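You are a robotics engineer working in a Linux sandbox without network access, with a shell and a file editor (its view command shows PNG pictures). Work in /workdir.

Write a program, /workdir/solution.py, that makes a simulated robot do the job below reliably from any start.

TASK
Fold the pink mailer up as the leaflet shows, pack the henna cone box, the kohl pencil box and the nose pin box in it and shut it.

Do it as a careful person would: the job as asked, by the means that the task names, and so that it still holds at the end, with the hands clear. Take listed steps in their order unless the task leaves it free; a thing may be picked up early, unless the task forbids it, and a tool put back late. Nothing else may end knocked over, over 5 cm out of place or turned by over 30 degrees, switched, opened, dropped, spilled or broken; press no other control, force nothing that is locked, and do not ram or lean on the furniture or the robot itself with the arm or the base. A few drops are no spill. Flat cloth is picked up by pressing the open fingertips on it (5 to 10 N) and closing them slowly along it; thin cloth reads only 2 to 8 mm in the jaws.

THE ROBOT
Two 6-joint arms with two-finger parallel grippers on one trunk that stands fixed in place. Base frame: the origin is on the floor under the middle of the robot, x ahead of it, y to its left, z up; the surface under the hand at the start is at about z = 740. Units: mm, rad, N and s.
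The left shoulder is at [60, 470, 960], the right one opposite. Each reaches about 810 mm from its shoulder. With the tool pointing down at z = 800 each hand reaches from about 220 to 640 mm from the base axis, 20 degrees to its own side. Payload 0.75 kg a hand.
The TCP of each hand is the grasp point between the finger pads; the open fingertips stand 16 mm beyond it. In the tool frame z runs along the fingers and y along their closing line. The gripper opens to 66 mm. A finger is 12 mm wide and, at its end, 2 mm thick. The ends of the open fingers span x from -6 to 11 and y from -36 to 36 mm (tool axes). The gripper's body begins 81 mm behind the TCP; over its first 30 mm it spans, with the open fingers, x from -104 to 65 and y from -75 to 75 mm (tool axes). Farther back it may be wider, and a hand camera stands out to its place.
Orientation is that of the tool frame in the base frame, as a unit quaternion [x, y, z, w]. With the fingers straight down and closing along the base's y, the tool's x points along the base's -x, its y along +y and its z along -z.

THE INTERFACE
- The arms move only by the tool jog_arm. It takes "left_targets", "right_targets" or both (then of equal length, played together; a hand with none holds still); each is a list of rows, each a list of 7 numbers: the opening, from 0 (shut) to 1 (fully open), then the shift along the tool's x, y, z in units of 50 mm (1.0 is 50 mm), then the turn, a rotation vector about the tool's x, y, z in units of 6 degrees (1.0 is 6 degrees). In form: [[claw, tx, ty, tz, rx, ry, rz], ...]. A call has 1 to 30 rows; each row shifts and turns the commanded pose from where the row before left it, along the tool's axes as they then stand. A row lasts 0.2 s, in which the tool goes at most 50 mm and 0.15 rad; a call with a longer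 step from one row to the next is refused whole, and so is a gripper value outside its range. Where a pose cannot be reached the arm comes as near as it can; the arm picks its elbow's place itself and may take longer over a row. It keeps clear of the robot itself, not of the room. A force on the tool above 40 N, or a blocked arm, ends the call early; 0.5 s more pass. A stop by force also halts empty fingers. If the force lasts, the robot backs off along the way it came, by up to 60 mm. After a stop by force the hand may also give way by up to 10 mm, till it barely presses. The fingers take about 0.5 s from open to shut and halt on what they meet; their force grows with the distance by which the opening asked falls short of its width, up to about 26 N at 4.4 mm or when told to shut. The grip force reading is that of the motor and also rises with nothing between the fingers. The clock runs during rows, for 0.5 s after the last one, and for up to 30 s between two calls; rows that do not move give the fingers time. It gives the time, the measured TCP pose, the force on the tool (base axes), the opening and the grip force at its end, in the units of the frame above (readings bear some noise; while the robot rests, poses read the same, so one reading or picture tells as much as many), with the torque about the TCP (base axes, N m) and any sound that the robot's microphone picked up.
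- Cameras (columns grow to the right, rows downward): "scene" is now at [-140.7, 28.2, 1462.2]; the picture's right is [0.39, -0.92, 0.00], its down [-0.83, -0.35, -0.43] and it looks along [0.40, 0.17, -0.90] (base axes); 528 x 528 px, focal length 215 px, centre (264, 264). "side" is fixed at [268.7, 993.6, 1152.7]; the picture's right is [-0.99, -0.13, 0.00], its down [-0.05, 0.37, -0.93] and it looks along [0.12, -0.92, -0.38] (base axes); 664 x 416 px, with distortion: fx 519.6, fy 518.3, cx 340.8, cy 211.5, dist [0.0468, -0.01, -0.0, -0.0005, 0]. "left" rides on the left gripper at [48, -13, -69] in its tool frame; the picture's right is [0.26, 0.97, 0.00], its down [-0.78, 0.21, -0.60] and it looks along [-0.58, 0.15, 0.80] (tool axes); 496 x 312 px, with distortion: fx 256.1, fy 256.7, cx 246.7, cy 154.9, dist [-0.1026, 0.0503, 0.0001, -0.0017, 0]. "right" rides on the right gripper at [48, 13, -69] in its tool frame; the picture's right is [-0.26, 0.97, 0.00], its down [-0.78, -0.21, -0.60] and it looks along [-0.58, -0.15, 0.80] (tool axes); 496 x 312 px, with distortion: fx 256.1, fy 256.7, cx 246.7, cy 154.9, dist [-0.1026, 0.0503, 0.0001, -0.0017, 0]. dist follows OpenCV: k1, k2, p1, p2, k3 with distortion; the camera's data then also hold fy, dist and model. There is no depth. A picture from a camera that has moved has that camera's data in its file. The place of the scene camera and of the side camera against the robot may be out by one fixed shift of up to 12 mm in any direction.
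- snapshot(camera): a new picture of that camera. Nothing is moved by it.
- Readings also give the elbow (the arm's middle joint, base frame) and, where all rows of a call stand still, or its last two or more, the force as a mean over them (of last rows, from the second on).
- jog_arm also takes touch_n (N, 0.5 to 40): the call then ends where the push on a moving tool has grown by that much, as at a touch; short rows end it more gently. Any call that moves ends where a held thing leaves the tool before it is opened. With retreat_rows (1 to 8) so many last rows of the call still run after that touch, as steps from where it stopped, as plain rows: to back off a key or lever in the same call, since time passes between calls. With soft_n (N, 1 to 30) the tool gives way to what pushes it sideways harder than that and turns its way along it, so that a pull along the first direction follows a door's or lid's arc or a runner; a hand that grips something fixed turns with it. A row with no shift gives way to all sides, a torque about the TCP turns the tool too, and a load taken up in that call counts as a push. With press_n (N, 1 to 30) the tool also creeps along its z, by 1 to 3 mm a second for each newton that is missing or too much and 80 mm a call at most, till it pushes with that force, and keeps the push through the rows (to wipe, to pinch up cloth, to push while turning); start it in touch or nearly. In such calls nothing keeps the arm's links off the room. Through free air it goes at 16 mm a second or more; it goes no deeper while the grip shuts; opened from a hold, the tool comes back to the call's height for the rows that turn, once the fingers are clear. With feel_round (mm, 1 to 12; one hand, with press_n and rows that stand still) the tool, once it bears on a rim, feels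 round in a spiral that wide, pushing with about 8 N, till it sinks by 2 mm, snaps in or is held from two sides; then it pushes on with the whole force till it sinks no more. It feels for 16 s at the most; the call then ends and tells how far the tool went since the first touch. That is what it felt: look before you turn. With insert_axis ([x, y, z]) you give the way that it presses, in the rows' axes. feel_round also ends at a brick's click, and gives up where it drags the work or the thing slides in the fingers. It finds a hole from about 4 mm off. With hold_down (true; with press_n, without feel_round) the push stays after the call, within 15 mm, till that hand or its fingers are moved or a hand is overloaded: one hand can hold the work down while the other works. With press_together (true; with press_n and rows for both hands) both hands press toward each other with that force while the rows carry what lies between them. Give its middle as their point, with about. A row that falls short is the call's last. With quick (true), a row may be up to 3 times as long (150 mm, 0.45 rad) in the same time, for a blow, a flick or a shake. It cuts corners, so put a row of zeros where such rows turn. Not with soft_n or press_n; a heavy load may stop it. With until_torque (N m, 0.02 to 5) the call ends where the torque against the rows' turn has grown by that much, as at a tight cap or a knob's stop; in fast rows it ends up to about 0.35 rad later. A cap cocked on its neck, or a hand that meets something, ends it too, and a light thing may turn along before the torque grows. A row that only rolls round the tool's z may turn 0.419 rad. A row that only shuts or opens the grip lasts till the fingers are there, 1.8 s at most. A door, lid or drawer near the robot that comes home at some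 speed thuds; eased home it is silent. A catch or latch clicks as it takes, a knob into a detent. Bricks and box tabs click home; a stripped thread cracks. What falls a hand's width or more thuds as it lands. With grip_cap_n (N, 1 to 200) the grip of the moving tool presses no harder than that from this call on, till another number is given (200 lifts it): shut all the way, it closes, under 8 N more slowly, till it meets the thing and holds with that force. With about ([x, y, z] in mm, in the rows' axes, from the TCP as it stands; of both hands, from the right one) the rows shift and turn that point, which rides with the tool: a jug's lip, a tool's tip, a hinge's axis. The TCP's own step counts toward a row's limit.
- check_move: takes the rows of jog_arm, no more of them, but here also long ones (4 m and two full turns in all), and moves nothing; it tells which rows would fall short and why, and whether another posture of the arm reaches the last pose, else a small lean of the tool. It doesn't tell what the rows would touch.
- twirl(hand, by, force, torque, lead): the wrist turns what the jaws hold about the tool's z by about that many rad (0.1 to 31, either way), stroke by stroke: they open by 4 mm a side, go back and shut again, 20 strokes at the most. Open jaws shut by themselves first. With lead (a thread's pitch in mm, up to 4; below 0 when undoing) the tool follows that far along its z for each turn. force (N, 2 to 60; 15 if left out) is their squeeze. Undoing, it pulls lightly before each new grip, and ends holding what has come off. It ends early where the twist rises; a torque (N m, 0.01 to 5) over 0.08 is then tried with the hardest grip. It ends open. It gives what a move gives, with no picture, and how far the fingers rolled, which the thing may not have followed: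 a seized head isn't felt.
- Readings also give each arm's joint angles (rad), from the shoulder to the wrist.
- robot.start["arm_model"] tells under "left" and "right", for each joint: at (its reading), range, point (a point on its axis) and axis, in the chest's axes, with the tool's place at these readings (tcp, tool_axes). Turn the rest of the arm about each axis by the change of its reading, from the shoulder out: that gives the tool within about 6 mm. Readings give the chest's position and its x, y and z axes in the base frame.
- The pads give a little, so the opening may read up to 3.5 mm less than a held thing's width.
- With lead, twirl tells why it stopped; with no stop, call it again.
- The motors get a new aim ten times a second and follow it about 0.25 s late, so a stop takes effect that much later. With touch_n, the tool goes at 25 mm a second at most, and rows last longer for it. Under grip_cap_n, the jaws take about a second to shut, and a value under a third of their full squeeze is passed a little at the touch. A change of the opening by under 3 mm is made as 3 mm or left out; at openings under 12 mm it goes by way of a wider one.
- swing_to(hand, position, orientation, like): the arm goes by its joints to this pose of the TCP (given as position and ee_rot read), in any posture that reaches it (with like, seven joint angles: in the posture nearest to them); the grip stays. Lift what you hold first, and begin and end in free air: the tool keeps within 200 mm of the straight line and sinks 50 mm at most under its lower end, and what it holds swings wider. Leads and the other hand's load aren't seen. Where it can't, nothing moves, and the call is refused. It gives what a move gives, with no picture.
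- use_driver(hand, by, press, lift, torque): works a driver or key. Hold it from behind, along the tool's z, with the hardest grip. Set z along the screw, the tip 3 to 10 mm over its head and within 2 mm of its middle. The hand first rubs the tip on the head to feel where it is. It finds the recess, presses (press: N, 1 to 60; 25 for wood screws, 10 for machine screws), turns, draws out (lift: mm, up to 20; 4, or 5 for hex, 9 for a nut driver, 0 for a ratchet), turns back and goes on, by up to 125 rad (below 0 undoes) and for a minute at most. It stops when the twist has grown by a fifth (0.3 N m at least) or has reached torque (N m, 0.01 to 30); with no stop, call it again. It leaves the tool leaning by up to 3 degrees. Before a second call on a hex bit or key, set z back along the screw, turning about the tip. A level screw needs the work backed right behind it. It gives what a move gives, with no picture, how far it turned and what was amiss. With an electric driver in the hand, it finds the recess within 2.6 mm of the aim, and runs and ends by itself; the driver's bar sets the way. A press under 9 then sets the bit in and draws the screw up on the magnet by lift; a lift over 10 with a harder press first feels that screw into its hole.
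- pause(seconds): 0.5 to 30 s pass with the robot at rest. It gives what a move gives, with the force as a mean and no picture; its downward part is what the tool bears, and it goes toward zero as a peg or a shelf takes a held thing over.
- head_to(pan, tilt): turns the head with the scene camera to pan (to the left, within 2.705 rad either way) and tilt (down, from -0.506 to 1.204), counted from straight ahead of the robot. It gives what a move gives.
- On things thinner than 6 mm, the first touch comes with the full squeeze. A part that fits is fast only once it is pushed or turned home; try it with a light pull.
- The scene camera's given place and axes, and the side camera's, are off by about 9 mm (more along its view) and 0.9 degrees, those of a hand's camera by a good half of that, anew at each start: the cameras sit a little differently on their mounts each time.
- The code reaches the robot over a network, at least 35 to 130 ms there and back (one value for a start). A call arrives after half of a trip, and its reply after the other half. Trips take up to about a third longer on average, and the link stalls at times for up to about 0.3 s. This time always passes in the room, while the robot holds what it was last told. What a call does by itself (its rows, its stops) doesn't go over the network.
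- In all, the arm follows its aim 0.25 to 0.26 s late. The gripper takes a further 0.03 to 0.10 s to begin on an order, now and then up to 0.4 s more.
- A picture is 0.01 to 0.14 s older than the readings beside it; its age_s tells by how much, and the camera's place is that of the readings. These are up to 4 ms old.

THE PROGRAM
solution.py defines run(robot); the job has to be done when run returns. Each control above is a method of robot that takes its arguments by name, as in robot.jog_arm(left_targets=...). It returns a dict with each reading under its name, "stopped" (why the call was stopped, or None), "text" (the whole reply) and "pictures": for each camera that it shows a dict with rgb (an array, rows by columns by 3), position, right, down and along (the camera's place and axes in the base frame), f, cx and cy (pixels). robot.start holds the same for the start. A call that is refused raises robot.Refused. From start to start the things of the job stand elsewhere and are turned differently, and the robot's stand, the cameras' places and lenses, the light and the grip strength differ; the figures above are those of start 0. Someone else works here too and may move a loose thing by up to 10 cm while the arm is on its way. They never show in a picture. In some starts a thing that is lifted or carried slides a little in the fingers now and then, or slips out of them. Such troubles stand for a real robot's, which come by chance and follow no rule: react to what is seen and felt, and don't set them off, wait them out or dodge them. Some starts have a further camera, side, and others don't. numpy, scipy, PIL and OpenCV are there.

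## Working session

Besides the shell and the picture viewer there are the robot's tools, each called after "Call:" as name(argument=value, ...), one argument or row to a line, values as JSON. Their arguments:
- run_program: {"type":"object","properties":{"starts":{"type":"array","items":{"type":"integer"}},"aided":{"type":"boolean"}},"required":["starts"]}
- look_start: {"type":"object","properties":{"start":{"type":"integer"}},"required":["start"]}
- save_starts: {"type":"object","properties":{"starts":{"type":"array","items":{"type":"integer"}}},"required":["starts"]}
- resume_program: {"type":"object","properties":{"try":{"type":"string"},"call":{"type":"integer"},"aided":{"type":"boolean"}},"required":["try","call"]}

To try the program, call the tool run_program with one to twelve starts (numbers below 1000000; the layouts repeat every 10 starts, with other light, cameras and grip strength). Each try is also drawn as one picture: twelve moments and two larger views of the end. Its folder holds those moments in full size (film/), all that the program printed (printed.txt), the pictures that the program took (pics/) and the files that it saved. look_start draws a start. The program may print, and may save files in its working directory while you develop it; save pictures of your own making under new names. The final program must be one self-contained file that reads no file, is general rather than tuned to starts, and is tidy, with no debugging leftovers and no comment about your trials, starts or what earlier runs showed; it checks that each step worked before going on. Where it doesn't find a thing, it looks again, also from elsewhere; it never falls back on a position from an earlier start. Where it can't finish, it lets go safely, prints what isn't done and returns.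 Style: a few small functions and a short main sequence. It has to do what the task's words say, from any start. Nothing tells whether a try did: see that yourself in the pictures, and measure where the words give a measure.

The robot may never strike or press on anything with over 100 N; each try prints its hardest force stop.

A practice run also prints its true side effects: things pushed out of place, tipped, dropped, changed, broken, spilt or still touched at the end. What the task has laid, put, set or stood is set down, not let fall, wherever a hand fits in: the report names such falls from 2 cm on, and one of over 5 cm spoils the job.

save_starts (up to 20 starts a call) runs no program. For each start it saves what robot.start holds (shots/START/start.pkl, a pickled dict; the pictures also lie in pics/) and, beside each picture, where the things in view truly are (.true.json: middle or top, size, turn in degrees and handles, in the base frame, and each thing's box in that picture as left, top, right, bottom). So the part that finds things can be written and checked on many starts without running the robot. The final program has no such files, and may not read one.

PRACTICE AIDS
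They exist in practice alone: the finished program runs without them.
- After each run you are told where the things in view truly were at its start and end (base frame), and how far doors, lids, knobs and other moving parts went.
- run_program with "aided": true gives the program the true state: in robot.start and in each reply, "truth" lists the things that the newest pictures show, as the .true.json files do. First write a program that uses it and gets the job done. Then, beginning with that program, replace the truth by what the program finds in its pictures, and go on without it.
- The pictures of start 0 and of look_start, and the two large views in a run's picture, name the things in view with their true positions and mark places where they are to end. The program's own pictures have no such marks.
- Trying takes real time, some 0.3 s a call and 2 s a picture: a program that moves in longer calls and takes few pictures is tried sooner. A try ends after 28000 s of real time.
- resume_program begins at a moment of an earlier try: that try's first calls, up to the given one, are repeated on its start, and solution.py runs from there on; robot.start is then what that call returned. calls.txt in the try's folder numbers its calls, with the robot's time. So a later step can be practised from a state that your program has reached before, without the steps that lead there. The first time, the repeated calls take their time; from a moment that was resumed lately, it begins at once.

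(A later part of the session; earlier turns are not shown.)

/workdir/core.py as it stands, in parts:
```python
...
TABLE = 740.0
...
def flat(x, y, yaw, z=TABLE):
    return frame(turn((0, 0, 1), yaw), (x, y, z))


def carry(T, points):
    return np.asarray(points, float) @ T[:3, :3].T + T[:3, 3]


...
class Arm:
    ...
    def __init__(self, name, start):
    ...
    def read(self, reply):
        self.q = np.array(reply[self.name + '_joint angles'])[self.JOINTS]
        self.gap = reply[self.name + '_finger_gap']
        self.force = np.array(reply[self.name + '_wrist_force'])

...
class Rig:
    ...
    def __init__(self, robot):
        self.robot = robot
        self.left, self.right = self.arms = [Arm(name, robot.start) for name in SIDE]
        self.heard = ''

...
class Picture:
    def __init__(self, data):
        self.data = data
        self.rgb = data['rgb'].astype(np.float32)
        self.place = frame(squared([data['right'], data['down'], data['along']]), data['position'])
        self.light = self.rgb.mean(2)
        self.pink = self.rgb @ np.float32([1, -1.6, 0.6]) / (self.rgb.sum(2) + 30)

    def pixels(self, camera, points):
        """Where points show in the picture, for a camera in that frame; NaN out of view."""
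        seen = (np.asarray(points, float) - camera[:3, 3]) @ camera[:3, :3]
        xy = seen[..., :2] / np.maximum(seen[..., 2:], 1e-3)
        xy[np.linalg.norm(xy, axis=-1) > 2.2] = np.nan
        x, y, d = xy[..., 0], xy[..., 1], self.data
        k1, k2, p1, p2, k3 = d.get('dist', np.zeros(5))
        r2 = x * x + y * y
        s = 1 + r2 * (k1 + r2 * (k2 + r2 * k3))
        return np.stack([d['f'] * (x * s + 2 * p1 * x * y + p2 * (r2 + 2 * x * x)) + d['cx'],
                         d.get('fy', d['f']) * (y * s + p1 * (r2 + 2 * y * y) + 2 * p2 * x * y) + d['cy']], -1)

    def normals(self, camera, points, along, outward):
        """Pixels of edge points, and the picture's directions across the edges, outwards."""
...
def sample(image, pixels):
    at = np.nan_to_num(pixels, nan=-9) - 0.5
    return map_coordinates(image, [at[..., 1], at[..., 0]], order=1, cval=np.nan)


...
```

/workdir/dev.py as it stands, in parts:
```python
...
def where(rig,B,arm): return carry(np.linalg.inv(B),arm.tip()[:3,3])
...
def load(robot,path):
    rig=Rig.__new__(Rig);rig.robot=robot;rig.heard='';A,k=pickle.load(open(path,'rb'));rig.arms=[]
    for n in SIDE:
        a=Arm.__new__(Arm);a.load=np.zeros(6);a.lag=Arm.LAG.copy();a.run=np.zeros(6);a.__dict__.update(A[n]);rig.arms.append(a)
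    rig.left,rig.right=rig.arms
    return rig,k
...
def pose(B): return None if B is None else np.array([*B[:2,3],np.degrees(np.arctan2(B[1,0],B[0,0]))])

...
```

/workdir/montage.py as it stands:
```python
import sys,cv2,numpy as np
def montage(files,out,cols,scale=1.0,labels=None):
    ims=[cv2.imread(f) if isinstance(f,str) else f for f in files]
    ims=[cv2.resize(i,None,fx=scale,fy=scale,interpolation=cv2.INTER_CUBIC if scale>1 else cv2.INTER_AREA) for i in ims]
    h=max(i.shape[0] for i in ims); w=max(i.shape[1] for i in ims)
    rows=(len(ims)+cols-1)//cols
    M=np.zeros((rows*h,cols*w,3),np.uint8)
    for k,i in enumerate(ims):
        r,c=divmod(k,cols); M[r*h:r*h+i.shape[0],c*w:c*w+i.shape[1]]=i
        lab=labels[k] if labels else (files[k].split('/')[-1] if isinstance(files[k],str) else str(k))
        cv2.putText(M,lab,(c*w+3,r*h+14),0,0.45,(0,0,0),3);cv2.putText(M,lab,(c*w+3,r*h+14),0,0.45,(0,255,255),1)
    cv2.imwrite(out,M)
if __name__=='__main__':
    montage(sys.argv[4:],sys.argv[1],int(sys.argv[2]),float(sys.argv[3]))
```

View /workdir/v/a.png

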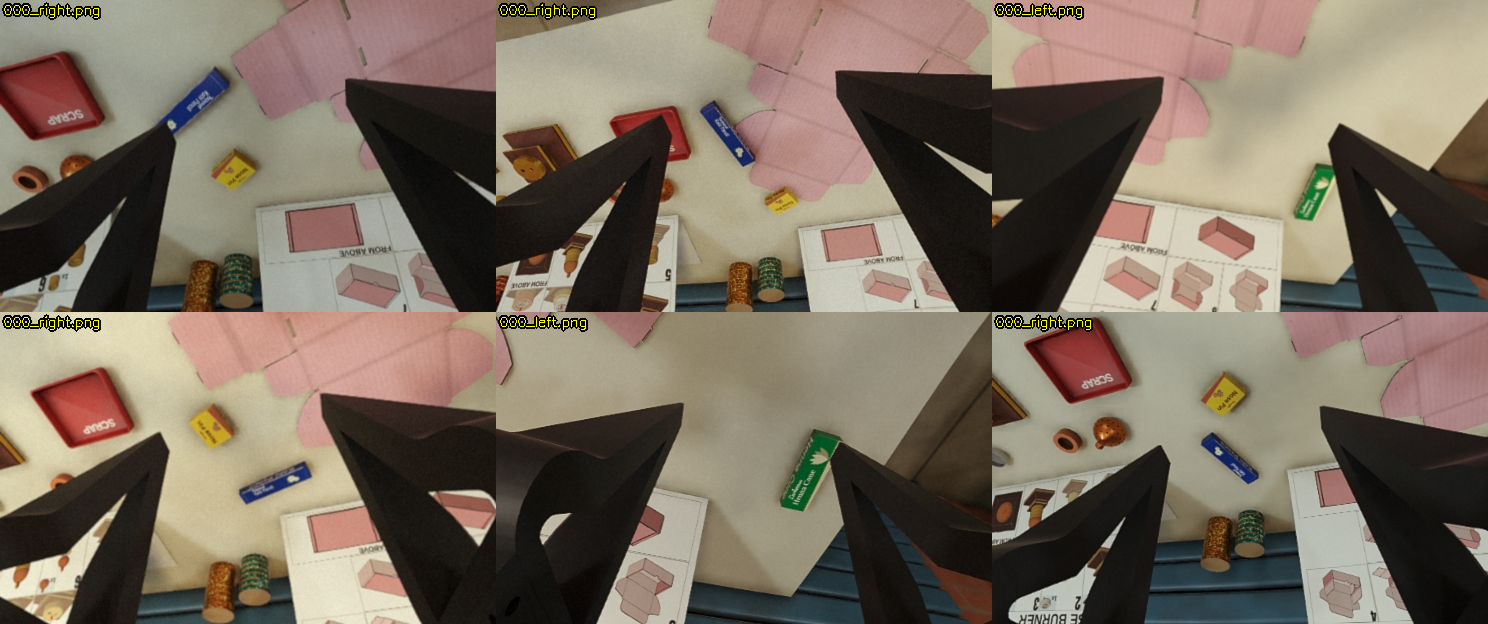

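```bash
cd /workdir && python -c "
import json,cv2,numpy as np
from montage import montage
ims=[];lab=[]
for n in ('henna','kohl','nose'):
    c=[]
    for s in range(20):
        for cam in ('left','right'):
            for t in json.load(open(f'shots/{s}/pics/000_{cam}.true.json'))['things']:
                if t['name'].startswith(n) and 'box' in t:
                    l,tp,r,b=t['box']
                    if l>5 and tp>5 and r<490 and b<305: c.append(((r-l)*(b-tp),s,cam,t['box']))
    c.sort(reverse=True)
    for _,s,cam,(l,tp,r,b) in c[:6]:
        im=cv2.imread(f'shots/{s}/pics/000_{cam}.png');cx,cy=(l+r)//2,(tp+b)//2;h=max(r-l,b-tp)//2+8
        ims.append(cv2.resize(cv2.getRectSubPix(im,(2*h,2*h),(cx,cy)),(220,220),interpolation=cv2.INTER_CUBIC));lab.append(f'{s}{cam}')
montage(ims,'v/a.png',6,1.0,lab)"
```

```text
(no output)
```

View /workdir/v/a.png

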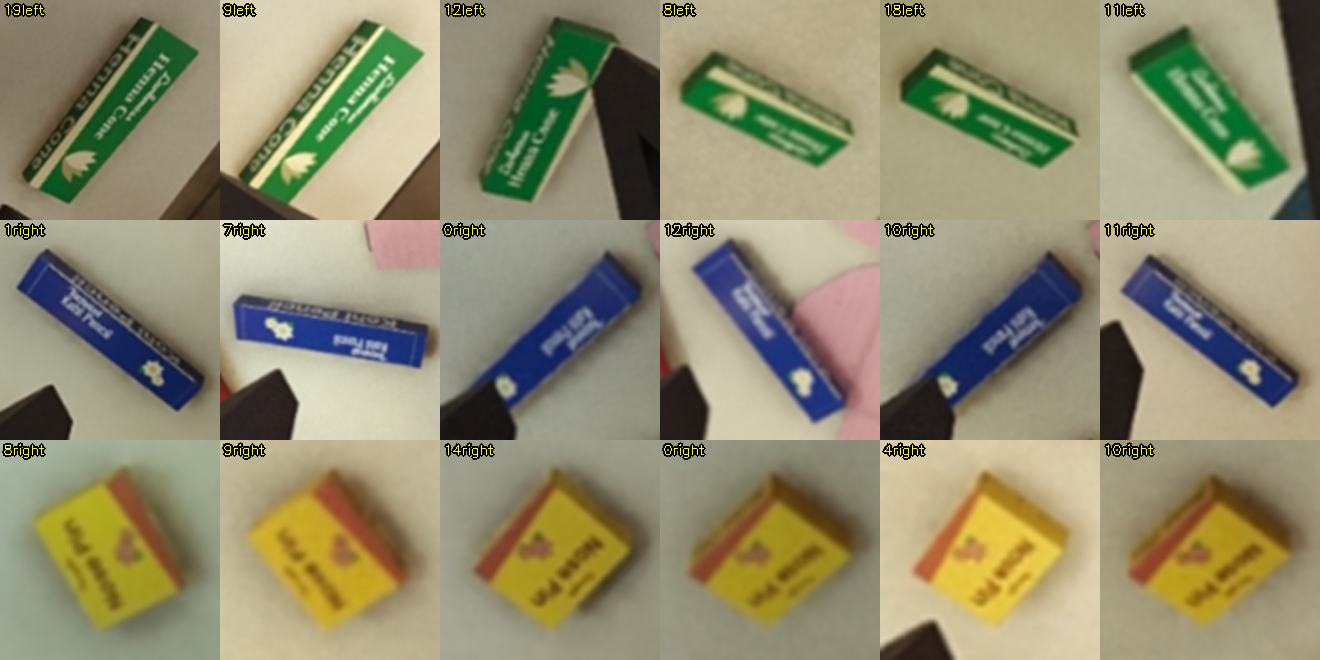

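```bash
cd /workdir && ls runs/065_start16/pics | head -8; cat > t10.py <<'E'
from dev import *
import json
# hue/sat statistics of the boxes' tops after white balance
def balanced(p):
    rgb=p.rgb;grey=(rgb.min(2)>0.55*rgb.max(2))&(p.light>0.6*np.percentile(p.light,90))&(p.pink<0.04)
    w=np.median(rgb[grey],0);return cv2.cvtColor(rgb/w,cv2.COLOR_RGB2HSV),w
for cam in ('scene','right','left'):
  for n in ('henna','kohl','nose'):
    out=[]
    for s in range(20):
        st=pickle.load(open(f'shots/{s}/start.pkl','rb'));p=Picture(st['pictures'][cam]);hsv,w=balanced(p)
        for t in json.load(open(f'shots/{s}/pics/000_{cam}.true.json'))['things']:
            if t['name'].startswith(n) and 'box' in t:
                l,tp,r,b=np.maximum(t['box'],0);c=hsv[tp:b,l:r].reshape(-1,3)
                h0={'henna':150,'kohl':230,'nose':50}[n]
                c=c[(c[:,1]>0.45)&(np.abs(c[:,0]-h0)<25)&(c[:,2]>0.2)]
                if len(c)>15: out.append(np.median(c,0))
    if out: print(cam,n,len(out),(np.min(out,0)*[1,100,100]).round(),(np.max(out,0)*[1,100,100]).round())
E
python t10.py
```

```text
830_side.json
830_side.png
831_scene.json
831_scene.png
838_side.json
838_side.png
839_scene.json
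839_scene.png
scene henna 18 [130.  54.  53.] [141.  75.  87.]
scene kohl 20 [229.  58.  52.] [234.  82.  93.]
scene nose 19 [33. 55. 93.] [ 52.  70. 151.]
right kohl 19 [228.  67.  52.] [232.  80.  74.]
right nose 19 [44. 63. 89.] [ 51.  76. 110.]
left henna 20 [135.  57.  48.] [148.  91.  71.]
left kohl 1 [235.  49.  25.] [235.  49.  25.]
left nose 3 [35. 61. 48.] [45. 71. 95.]
```

```bash
cd /workdir && cat > boxes.py <<'E'
from core import *

# name: (size, hue, least brightness against the table)
BOXES = {'kohl pencil box': ((130, 28, 16), 232, 0.15), 'henna cone box': ((125, 40, 18), 139, 0.15),
         'nose pin box': ((55, 45, 18), 50, 0.45)}


def corners(size):
    return np.array(list(itertools.product((-0.5, 0.5), (-0.5, 0.5), (0, 1)))) * size


def kernel(size):
    return cv2.getStructuringElement(cv2.MORPH_ELLIPSE, (size, size))


def colour_blobs(picture, name, join):
    """The pixels of each patch in the colour of a box."""
    _, hue, least = BOXES[name]
    h, s, v = picture.hsv.transpose(2, 0, 1)
    mask = ((np.abs(h - hue) < (25 if hue == 139 else 14)) & (s > 0.42) & (v > least)).astype(np.uint8)
    count, labels, stats, _ = cv2.connectedComponentsWithStats(cv2.morphologyEx(mask, cv2.MORPH_CLOSE, kernel(join)))
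    return [np.argwhere(labels == k)[:, ::-1] + 0.5 for k in range(1, count) if stats[k, cv2.CC_STAT_AREA] > 25]


def fit_box(picture, size, blob, level):
    """The frame of a box that fills this patch, and by how many mm its outline misses that of the patch."""
    ways = np.array([(np.cos(a), np.sin(a)) for a in np.radians(range(0, 360, 15))])
    rim = blob[(blob @ ways.T).argmax(0)]
    seen, extent = sample(picture.clear, rim) > 0.5, (rim * ways).sum(1) + 0.5
    middle = picture.on_level(blob.mean(0), level + size[2])
    scale = np.linalg.norm(middle - picture.place[:3, 3]) / picture.data['f']
    if seen.sum() < 8 or not 0.15 < len(blob) * scale ** 2 / (size[0] * size[1]) < 4:
        return np.inf, None

    def misses(x):
        outline = picture.pixels(picture.place, carry(flat(*x, level), corners(size)))
        over = np.nan_to_num((outline @ ways.T).max(0) - extent, nan=50) * scale
        return np.where(seen, over, np.minimum(over, 0.02 * over))
    fit = min((least_squares(misses, [*middle[:2], yaw]) for yaw in (0, 45, 90, 135)), key=lambda f: f.cost)
    return np.sqrt(2 * fit.cost / seen.sum()), flat(*fit.x, level)


def spot_box(picture, name, level=TABLE, join=3):
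    fits = [fit_box(picture, BOXES[name][0], blob, level) for blob in colour_blobs(picture, name, join)]
    return sorted([f for f in fits if f[1] is not None], key=lambda f: f[0])
E
python - <<'E'
import re
s=open('/workdir/core.py').read()
s=s.replace('''        self.pink = self.rgb @ np.float32([1, -1.6, 0.6]) / (self.rgb.sum(2) + 30)
''','''        self.pink = self.rgb @ np.float32([1, -1.6, 0.6]) / (self.rgb.sum(2) + 30)
        bright = self.light > 0.6 * np.percentile(self.light, 90)
        pale = bright & (self.rgb.min(2) > 0.55 * self.rgb.max(2))
        table = np.median(self.rgb[pale & (self.pink < np.percentile(self.pink[pale], 10) + 0.03)], 0)
        self.hsv = cv2.cvtColor(self.rgb / table, cv2.COLOR_RGB2HSV)
        dark = cv2.morphologyEx(np.uint8(self.hsv[..., 2] < 0.33), cv2.MORPH_OPEN, np.ones((7, 7), np.uint8))
        self.clear = np.float32(cv2.erode(1 - dark, np.ones((7, 7), np.uint8), borderValue=0))

    def on_level(self, pixel, z):
        """The point at the height z that shows at this pixel."""
        d = self.data
        lens = np.array([[d['f'], 0, d['cx']], [0, d.get('fy', d['f']), d['cy']], [0, 0, 1]])
        ray = self.place[:3, :3] @ [*cv2.undistortPoints(np.float32([[pixel]]), lens, np.array(d.get('dist', [])))[0, 0], 1]
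        return self.place[:3, 3] + ray * (z - self.place[2, 3]) / min(ray[2], -0.05)
''')
open('/workdir/core.py','w').write(s)
E
cat > t10.py <<'E'
from dev import *
from boxes import *
import json,time
for cam in ('scene','right','left'):
  for n in BOXES:
    out=[]
    for s in range(20):
        st=pickle.load(open(f'shots/{s}/start.pkl','rb'));p=Picture(st['pictures'][cam])
        t=[t for t in json.load(open(f'shots/{s}/pics/000_{cam}.true.json'))['things'] if t['name']==n][0]
        f=[x for x in spot_box(p,n) if 100<x[1][0,3]<850 and abs(x[1][1,3])<700]
        ok=[x for x in f if np.linalg.norm(x[1][:2,3]-t['centre'][:2])<60];bad=[x for x in f if np.linalg.norm(x[1][:2,3]-t['centre'][:2])>=60]
        out.append((f"{ok[0][0]:.1f}/{(pose(ok[0][1])[2]-t['yaw']+90)%180-90:.0f}" if ok else '-')+(f'!{bad[0][0]:.1f}@{bad[0][1][0,3]:.0f},{bad[0][1][1,3]:.0f}' if bad and bad[0][0]<6 else ''))
    print(cam,n[:4],*out)
E
python t10.py
```

```text
scene kohl 1.4/-2 - 18.7/-12 17.8/21 15.6/-11 20.0/5 18.9/1 17.4/-7 - 18.7/19 19.6/11 15.7/-12 16.9/-11 - 20.8/-20 3.7/-0 21.1/16 6.3/-0 15.2/12 30.6/72
scene henn 4.2/2 - - 24.5/84 - - 12.5/7 26.1/-1 - 18.3/16 - 8.5/-1 - - - 6.9/0 - 26.7/-1 25.4/-48 8.5/7
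scene nose 3.0/-5 - 13.3/48 3.9/-3 - - 3.7/-82 18.5/67 - 2.9/-3 - - - - 10.5/11 4.4/5 - 4.1/-7 1.8/-3 2.6/-5
right kohl 2.7/3 4.0/-1 1.7/-6 4.0/4 -!2.5@540,-265 2.8/-1 - 2.2/-0 1.3/3 2.9/2 1.3/3 3.8/-2 2.4/-6 4.2/5 6.9/-1 2.5/-1 2.9/-0 2.8/1 2.7/5 1.6/2
right henn - - - - - - - - - - - - - - - - - - - -
right nose 1.3/-4 1.3/-88 3.4/11 3.8/5 4.4/6 2.5/2 - 1.3/-1 3.5/3 3.8/0 5.4/3 1.2/0 5.4/-4 3.7/6 4.4/5 2.4/2 2.2/1 1.9/-0 4.0/5 1.2/-3!5.0@415,-646
left kohl - - - - - - - - - - - - - - - - - - - -
left henn - 6.2/4 2.6/0 - 21.5/-16 18.6/10 2.5/1 3.3/6 7.3/-6 8.4/7 15.4/8 3.0/-4 2.7/2 - 5.6/-5 43.4/1 2.0/4 5.0/-3 6.6/-7 6.4/3
left nose - - - - - - - - - - - 1.7/-9 - - - - - - - -
```

```bash
cd /workdir && cat > t11.py <<'E'
from dev import *
from boxes import *
from montage import montage
import json
ims=[];lab=[]
for n in BOXES:
  for s in (2,3,4,5,6,7,9,10,12,16):
    st=pickle.load(open(f'shots/{s}/start.pkl','rb'));p=Picture(st['pictures']['scene'])
    t=[t for t in json.load(open(f'shots/{s}/pics/000_scene.true.json'))['things'] if t['name']==n][0]
    c=p.pixels(p.place,np.array([t['centre']]))[0].round().astype(int)
    im=st['pictures']['scene']['rgb'][:,:,::-1].copy();m=im.copy()
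    for b in colour_blobs(p,n,3): m[b[:,1].astype(int),b[:,0].astype(int)]=(255,0,255)
    ims.append(np.vstack([cv2.resize(cv2.getRectSubPix(i,(56,56),(float(c[0])+.5,float(c[1])+.5)),(140,140),interpolation=cv2.INTER_NEAREST) for i in (im,m)]));lab.append(str(s))
montage(ims,'v/a.png',10,1.0,lab)
E
python t11.py
```

```text
(no output)
```

View /workdir/v/a.png

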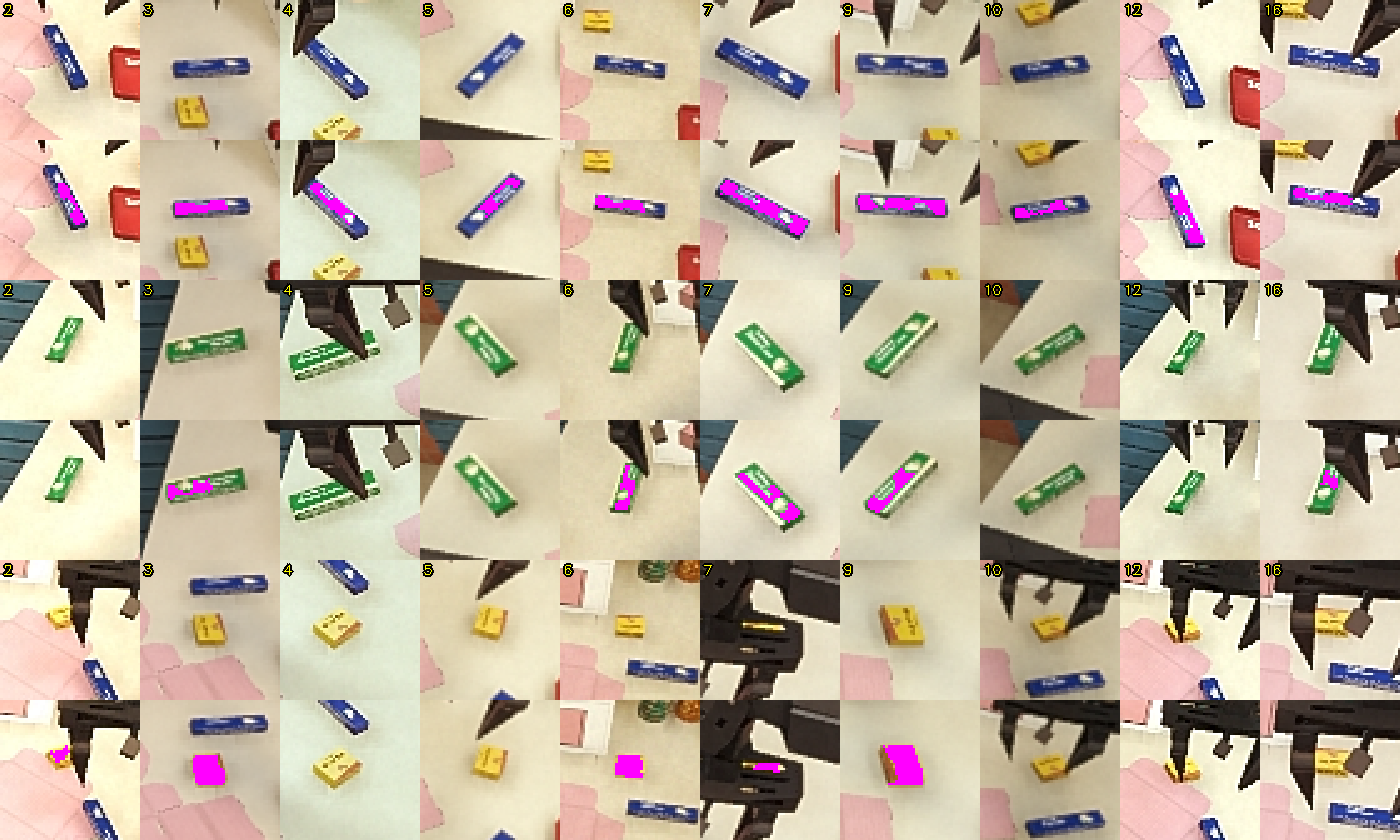

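```bash
cd /workdir && python - <<'E'
s=open('boxes.py').read()
a=s.index('# name: (size');b=s.index('def corners')
s=s[:a]+'''# name: size, and the least and the most of its hue, saturation and brightness against the table
BOXES = {'kohl pencil box': ((130, 28, 16), (218, 0.36, 0.2), (252, 1, 9)),
         'henna cone box': ((125, 40, 18), (105, 0.27, 0.2), (168, 1, 9)),
         'nose pin box': ((55, 45, 18), (28, 0.4, 0.5), (68, 1, 9))}


'''+s[b:]
a=s.index('def colour_blobs');b=s.index('def fit_box')
s=s[:a]+'''def colour_blobs(picture, name, join):
    """The pixels of each patch in the colour of a box."""
    mask = cv2.inRange(picture.hsv, *BOXES[name][1:]) & (picture.hsv[..., 1] * picture.hsv[..., 2] > 0.14)
    mask = mask & (cv2.blur(np.float32(mask), (3, 3)) > 0.3)
    count, labels = cv2.connectedComponents(cv2.dilate(mask, kernel(5)))
    blobs = [np.argwhere(mask & (labels == k))[:, ::-1] + 0.5 for k in range(1, count)]
    return [blob for blob in blobs if len(blob) > 25]


'''+s[b:]
open('boxes.py','w').write(s)
E
python t10.py
```

```text
scene kohl 1.4/-2 20.0/-15 6.6/-2 5.5/2 10.2/-4 7.1/1 5.6/1 6.6/0 21.9/26 4.9/3 8.6/4 5.2/0 5.7/-3 - 7.9/-5 3.6/-0 7.3/2 6.3/-1 5.3/1 23.3/39
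scene henn 3.1/1 - - 5.9/2 25.3/74 12.1/2 7.4/3 10.1/1 - 7.3/5 - 7.7/1 9.3/4 - - 5.2/0 17.6/10 8.5/1 23.5/-39 7.3/5
scene nose 2.6/-2!5.9@393,-588 3.1/-7 6.5/28 3.3/-3 4.7/7 2.7/8 3.6/3 9.0/-10 2.3/-6 2.5/-1!3.5@407,-589 3.9/2 1.7/-2 6.4/4 1.9/3 3.7/6 3.6/4 3.1/6 4.1/-7!5.9@396,-556 1.3/-1 2.3/-1
right kohl 0.9/0 3.9/-1 1.6/-6 3.8/4 -!2.6@541,-264 2.7/-1 - 2.0/-0 1.5/4 2.7/2 1.3/2 3.1/-2 2.0/-6 4.2/5 6.7/-0 2.1/-1 2.7/-1 2.5/1 2.6/5 1.9/2
right henn - -!5.2@839,-278 - - - - - -!3.2@833,-170 - - - - - - - - - - - -
right nose 0.8/-3 1.5/-89!3.7@700,-590 1.1/-7!2.5@761,-510 3.3/6 4.1/5 1.8/1 -!3.3@750,-576 1.1/-1!5.8@821,-259 1.0/1 1.2/-0 1.7/-1 0.7/1 1.3/-5 3.3/6 3.5/0!4.7@748,-354 2.3/2 1.9/-0!5.3@444,-600 1.7/-0 3.7/5 0.9/2!2.7@419,-626
left kohl - - - - - - - - - - - - - - - - - - - -
left henn - 1.4/-0 2.4/0 - 9.2/1 8.8/11 1.5/1 2.8/6 4.6/-9 5.6/10 15.2/10 2.1/-4 2.2/1 - 5.2/10 6.8/10 1.5/3 4.8/-3 4.0/-9 4.4/7
left nose - - - - - - - - - - - 1.6/-9 - - - - - - - -
```

```bash
cd /workdir && sed -i 's/for s in (2,3,4,5,6,7,9,10,12,16)/for s in (1,2,8,10,13,14,18,19,5,0)/' t11.py && python t11.py
```

```text
(no output)
```

View /workdir/v/a.png

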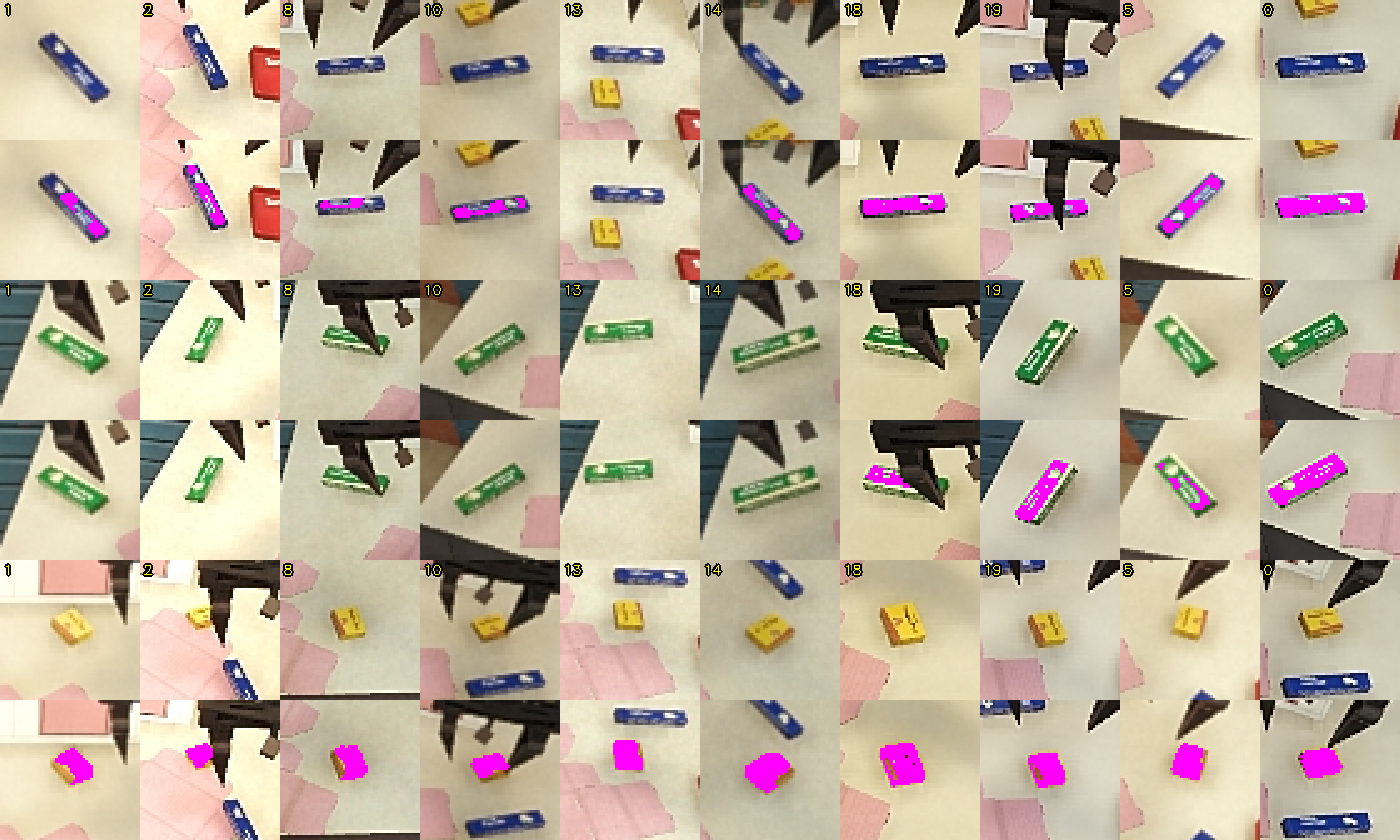

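```bash
cd /workdir && python - <<'E'
from dev import *
from boxes import *
import json
n='henna cone box'
for s in (1,13):
    st=pickle.load(open(f'shots/{s}/start.pkl','rb'));p=Picture(st['pictures']['scene'])
    t=[t for t in json.load(open(f'shots/{s}/pics/000_scene.true.json'))['things'] if t['name']==n][0]
    c=p.pixels(p.place,np.array([t['centre']]))[0].round().astype(int)
    print(p.rgb[c[1]-7:c[1]+6,c[0]].T);print((p.hsv[c[1]-7:c[1]+6,c[0]]*[1,100,100]).T)
    m=cv2.inRange(p.hsv,*BOXES[n][1:]);print((m[c[1]-20:c[1]+20,c[0]-20:c[0]+20]>0).sum(),[len(b) for b in colour_blobs(p,n,3)])
E
```

```text
[[246. 243. 114.  56. 108. 193. 103.  70. 120.  86. 125. 149. 180.]
 [247. 255. 161. 125. 176. 253. 167. 141. 185. 138. 158. 163. 180.]
 [203. 209.  95.  51. 105. 186.  99.  71. 116.  72.  99. 112. 136.]]
[[ 26.6  30.3  74.7 103.   91.9  67.5  91.  103.6  87.5  85.8  60.1  41.1  30.4]
 [ 36.9  34.2  43.   60.6  42.3  28.9  42.7  51.3  39.4  49.6  39.4  42.5  42.2]
 [215.8 213.2 111.8  86.8 122.2 175.7 116.   97.9 128.5  95.8 109.7 130.7 157.9]]
40 []
[[159.  89. 112. 134. 191. 210. 214. 214. 218. 230. 233. 231. 228.]
 [211. 140. 153. 155. 195. 206. 207. 208. 210. 222. 225. 224. 224.]
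 [153.  82.  96. 109. 158. 172. 176. 176. 180. 193. 197. 197. 196.]]
[[ 63.6  83.   66.9  43.8  27.9  23.9  22.1  22.6  21.4  20.7  20.3  20.2  21.3]
 [ 31.9  45.   41.1  41.3  40.3  40.9  40.7  40.7  40.5  39.5  39.   38.5  38. ]
 [152.9 101.4 110.9 126.4 180.2 198.1 201.9 201.9 205.7 217.  219.8 217.9 215.1]]
27 []
```

```bash
cd /workdir && python - <<'E'
s=open('/workdir/core.py').read()
a=s.index("        bright = self.light > 0.6");b=s.index("        dark = cv2.morph")
s=s[:a]+'''        self.white = self.table_colour() if white is None else white
        self.hsv = cv2.cvtColor(self.rgb / self.white, cv2.COLOR_RGB2HSV)
'''+s[b:]
s=s.replace("    def __init__(self, data):\n        self.data = data","    def __init__(self, data, white=None):\n        self.data = data")
s=s.replace('''    def on_level(self''','''    def table_colour(self):
        at = self.pixels(self.place, list(itertools.product(range(240, 640, 8), range(-480, 480, 8), [TABLE])))
        rgb = np.stack([sample(channel, at) for channel in self.rgb.transpose(2, 0, 1)], 1)
        pink, pale = sample(self.pink, at), rgb.min(1) > 0.55 * np.maximum(rgb.max(1), np.nanpercentile(rgb, 70))
        return np.median(rgb[pale & (pink < np.percentile(pink[pale], 10) + 0.025)], 0)

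    def on_level(self''')
open('/workdir/core.py','w').write(s)
s=open('boxes.py').read()
s=s.replace("(218, 0.36, 0.2)","(218, 0.4, 0.2)").replace("(105, 0.27, 0.2)","(110, 0.3, 0.2)").replace("(28, 0.4, 0.5)","(33, 0.4, 0.5)")
open('boxes.py','w').write(s)
E
python t10.py
```

```text
scene kohl 2.0/-2 6.0/-2 3.5/-2 5.9/2 4.8/-2 5.1/1 5.9/1 6.3/0 6.8/1 5.6/4 6.4/2 3.0/0 4.9/-4 5.4/3 6.3/-4 4.1/-1 2.8/2 6.6/-1 5.3/1 23.4/39
scene henn 3.7/2 7.7/-1 6.6/4 6.9/-1 23.7/-65 7.2/1 8.6/3 7.9/1 27.5/-41 7.9/5 8.6/2 4.4/1 6.3/3 4.2/-4 23.7/63 6.2/1 12.9/4 8.9/2 23.9/-46 7.9/5
scene nose 4.0/-8 4.2/1 7.5/35!2.4@793,-419 3.9/-3 5.0/-3!5.2@822,-384 3.8/5!5.3@695,-676 3.3/5 - 3.0/-5!3.8@295,649 2.9/-3 3.4/3!5.9@721,-463 2.4/3 7.9/-4 2.0/-0 4.7/3 3.9/4 1.0/1 3.0/-1 1.7/-2 2.6/-5
right kohl 1.0/0 3.9/-1 1.6/-6 3.9/4 -!2.9@547,-275 2.8/-1 - 2.1/-0 1.4/4 2.8/2 1.3/2 3.1/-2 2.4/-6 4.3/5 6.7/-1 2.3/-1 2.7/-1 2.8/1 2.6/4 1.8/2
right henn - -!5.5@838,-278 - - - - - -!3.6@831,-171 - - - - - - - - - - - -
right nose 1.0/-3 1.3/-88!4.7@846,-369 1.3/-4 3.3/6 4.4/6 2.2/1 - 1.1/-1 1.1/1 2.4/-5 2.0/-2 1.2/0 2.0/-5 3.3/6 4.4/6 2.4/2 1.9/0 1.8/-1 4.0/5 0.9/2!2.5@415,-627
left kohl - - - - - - - - - - - - - - - - - - - -
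left henn - 1.5/-0 2.5/0 - 9.2/1 9.3/12 1.7/1 3.2/6 6.6/-6 5.7/10 15.4/10 2.5/-4 2.3/1 - 5.3/10 6.8/10 1.8/3 4.9/-3 4.2/-9 4.6/7
left nose - - - - - - - - - - - 1.6/-9 - - - - - - - -
```

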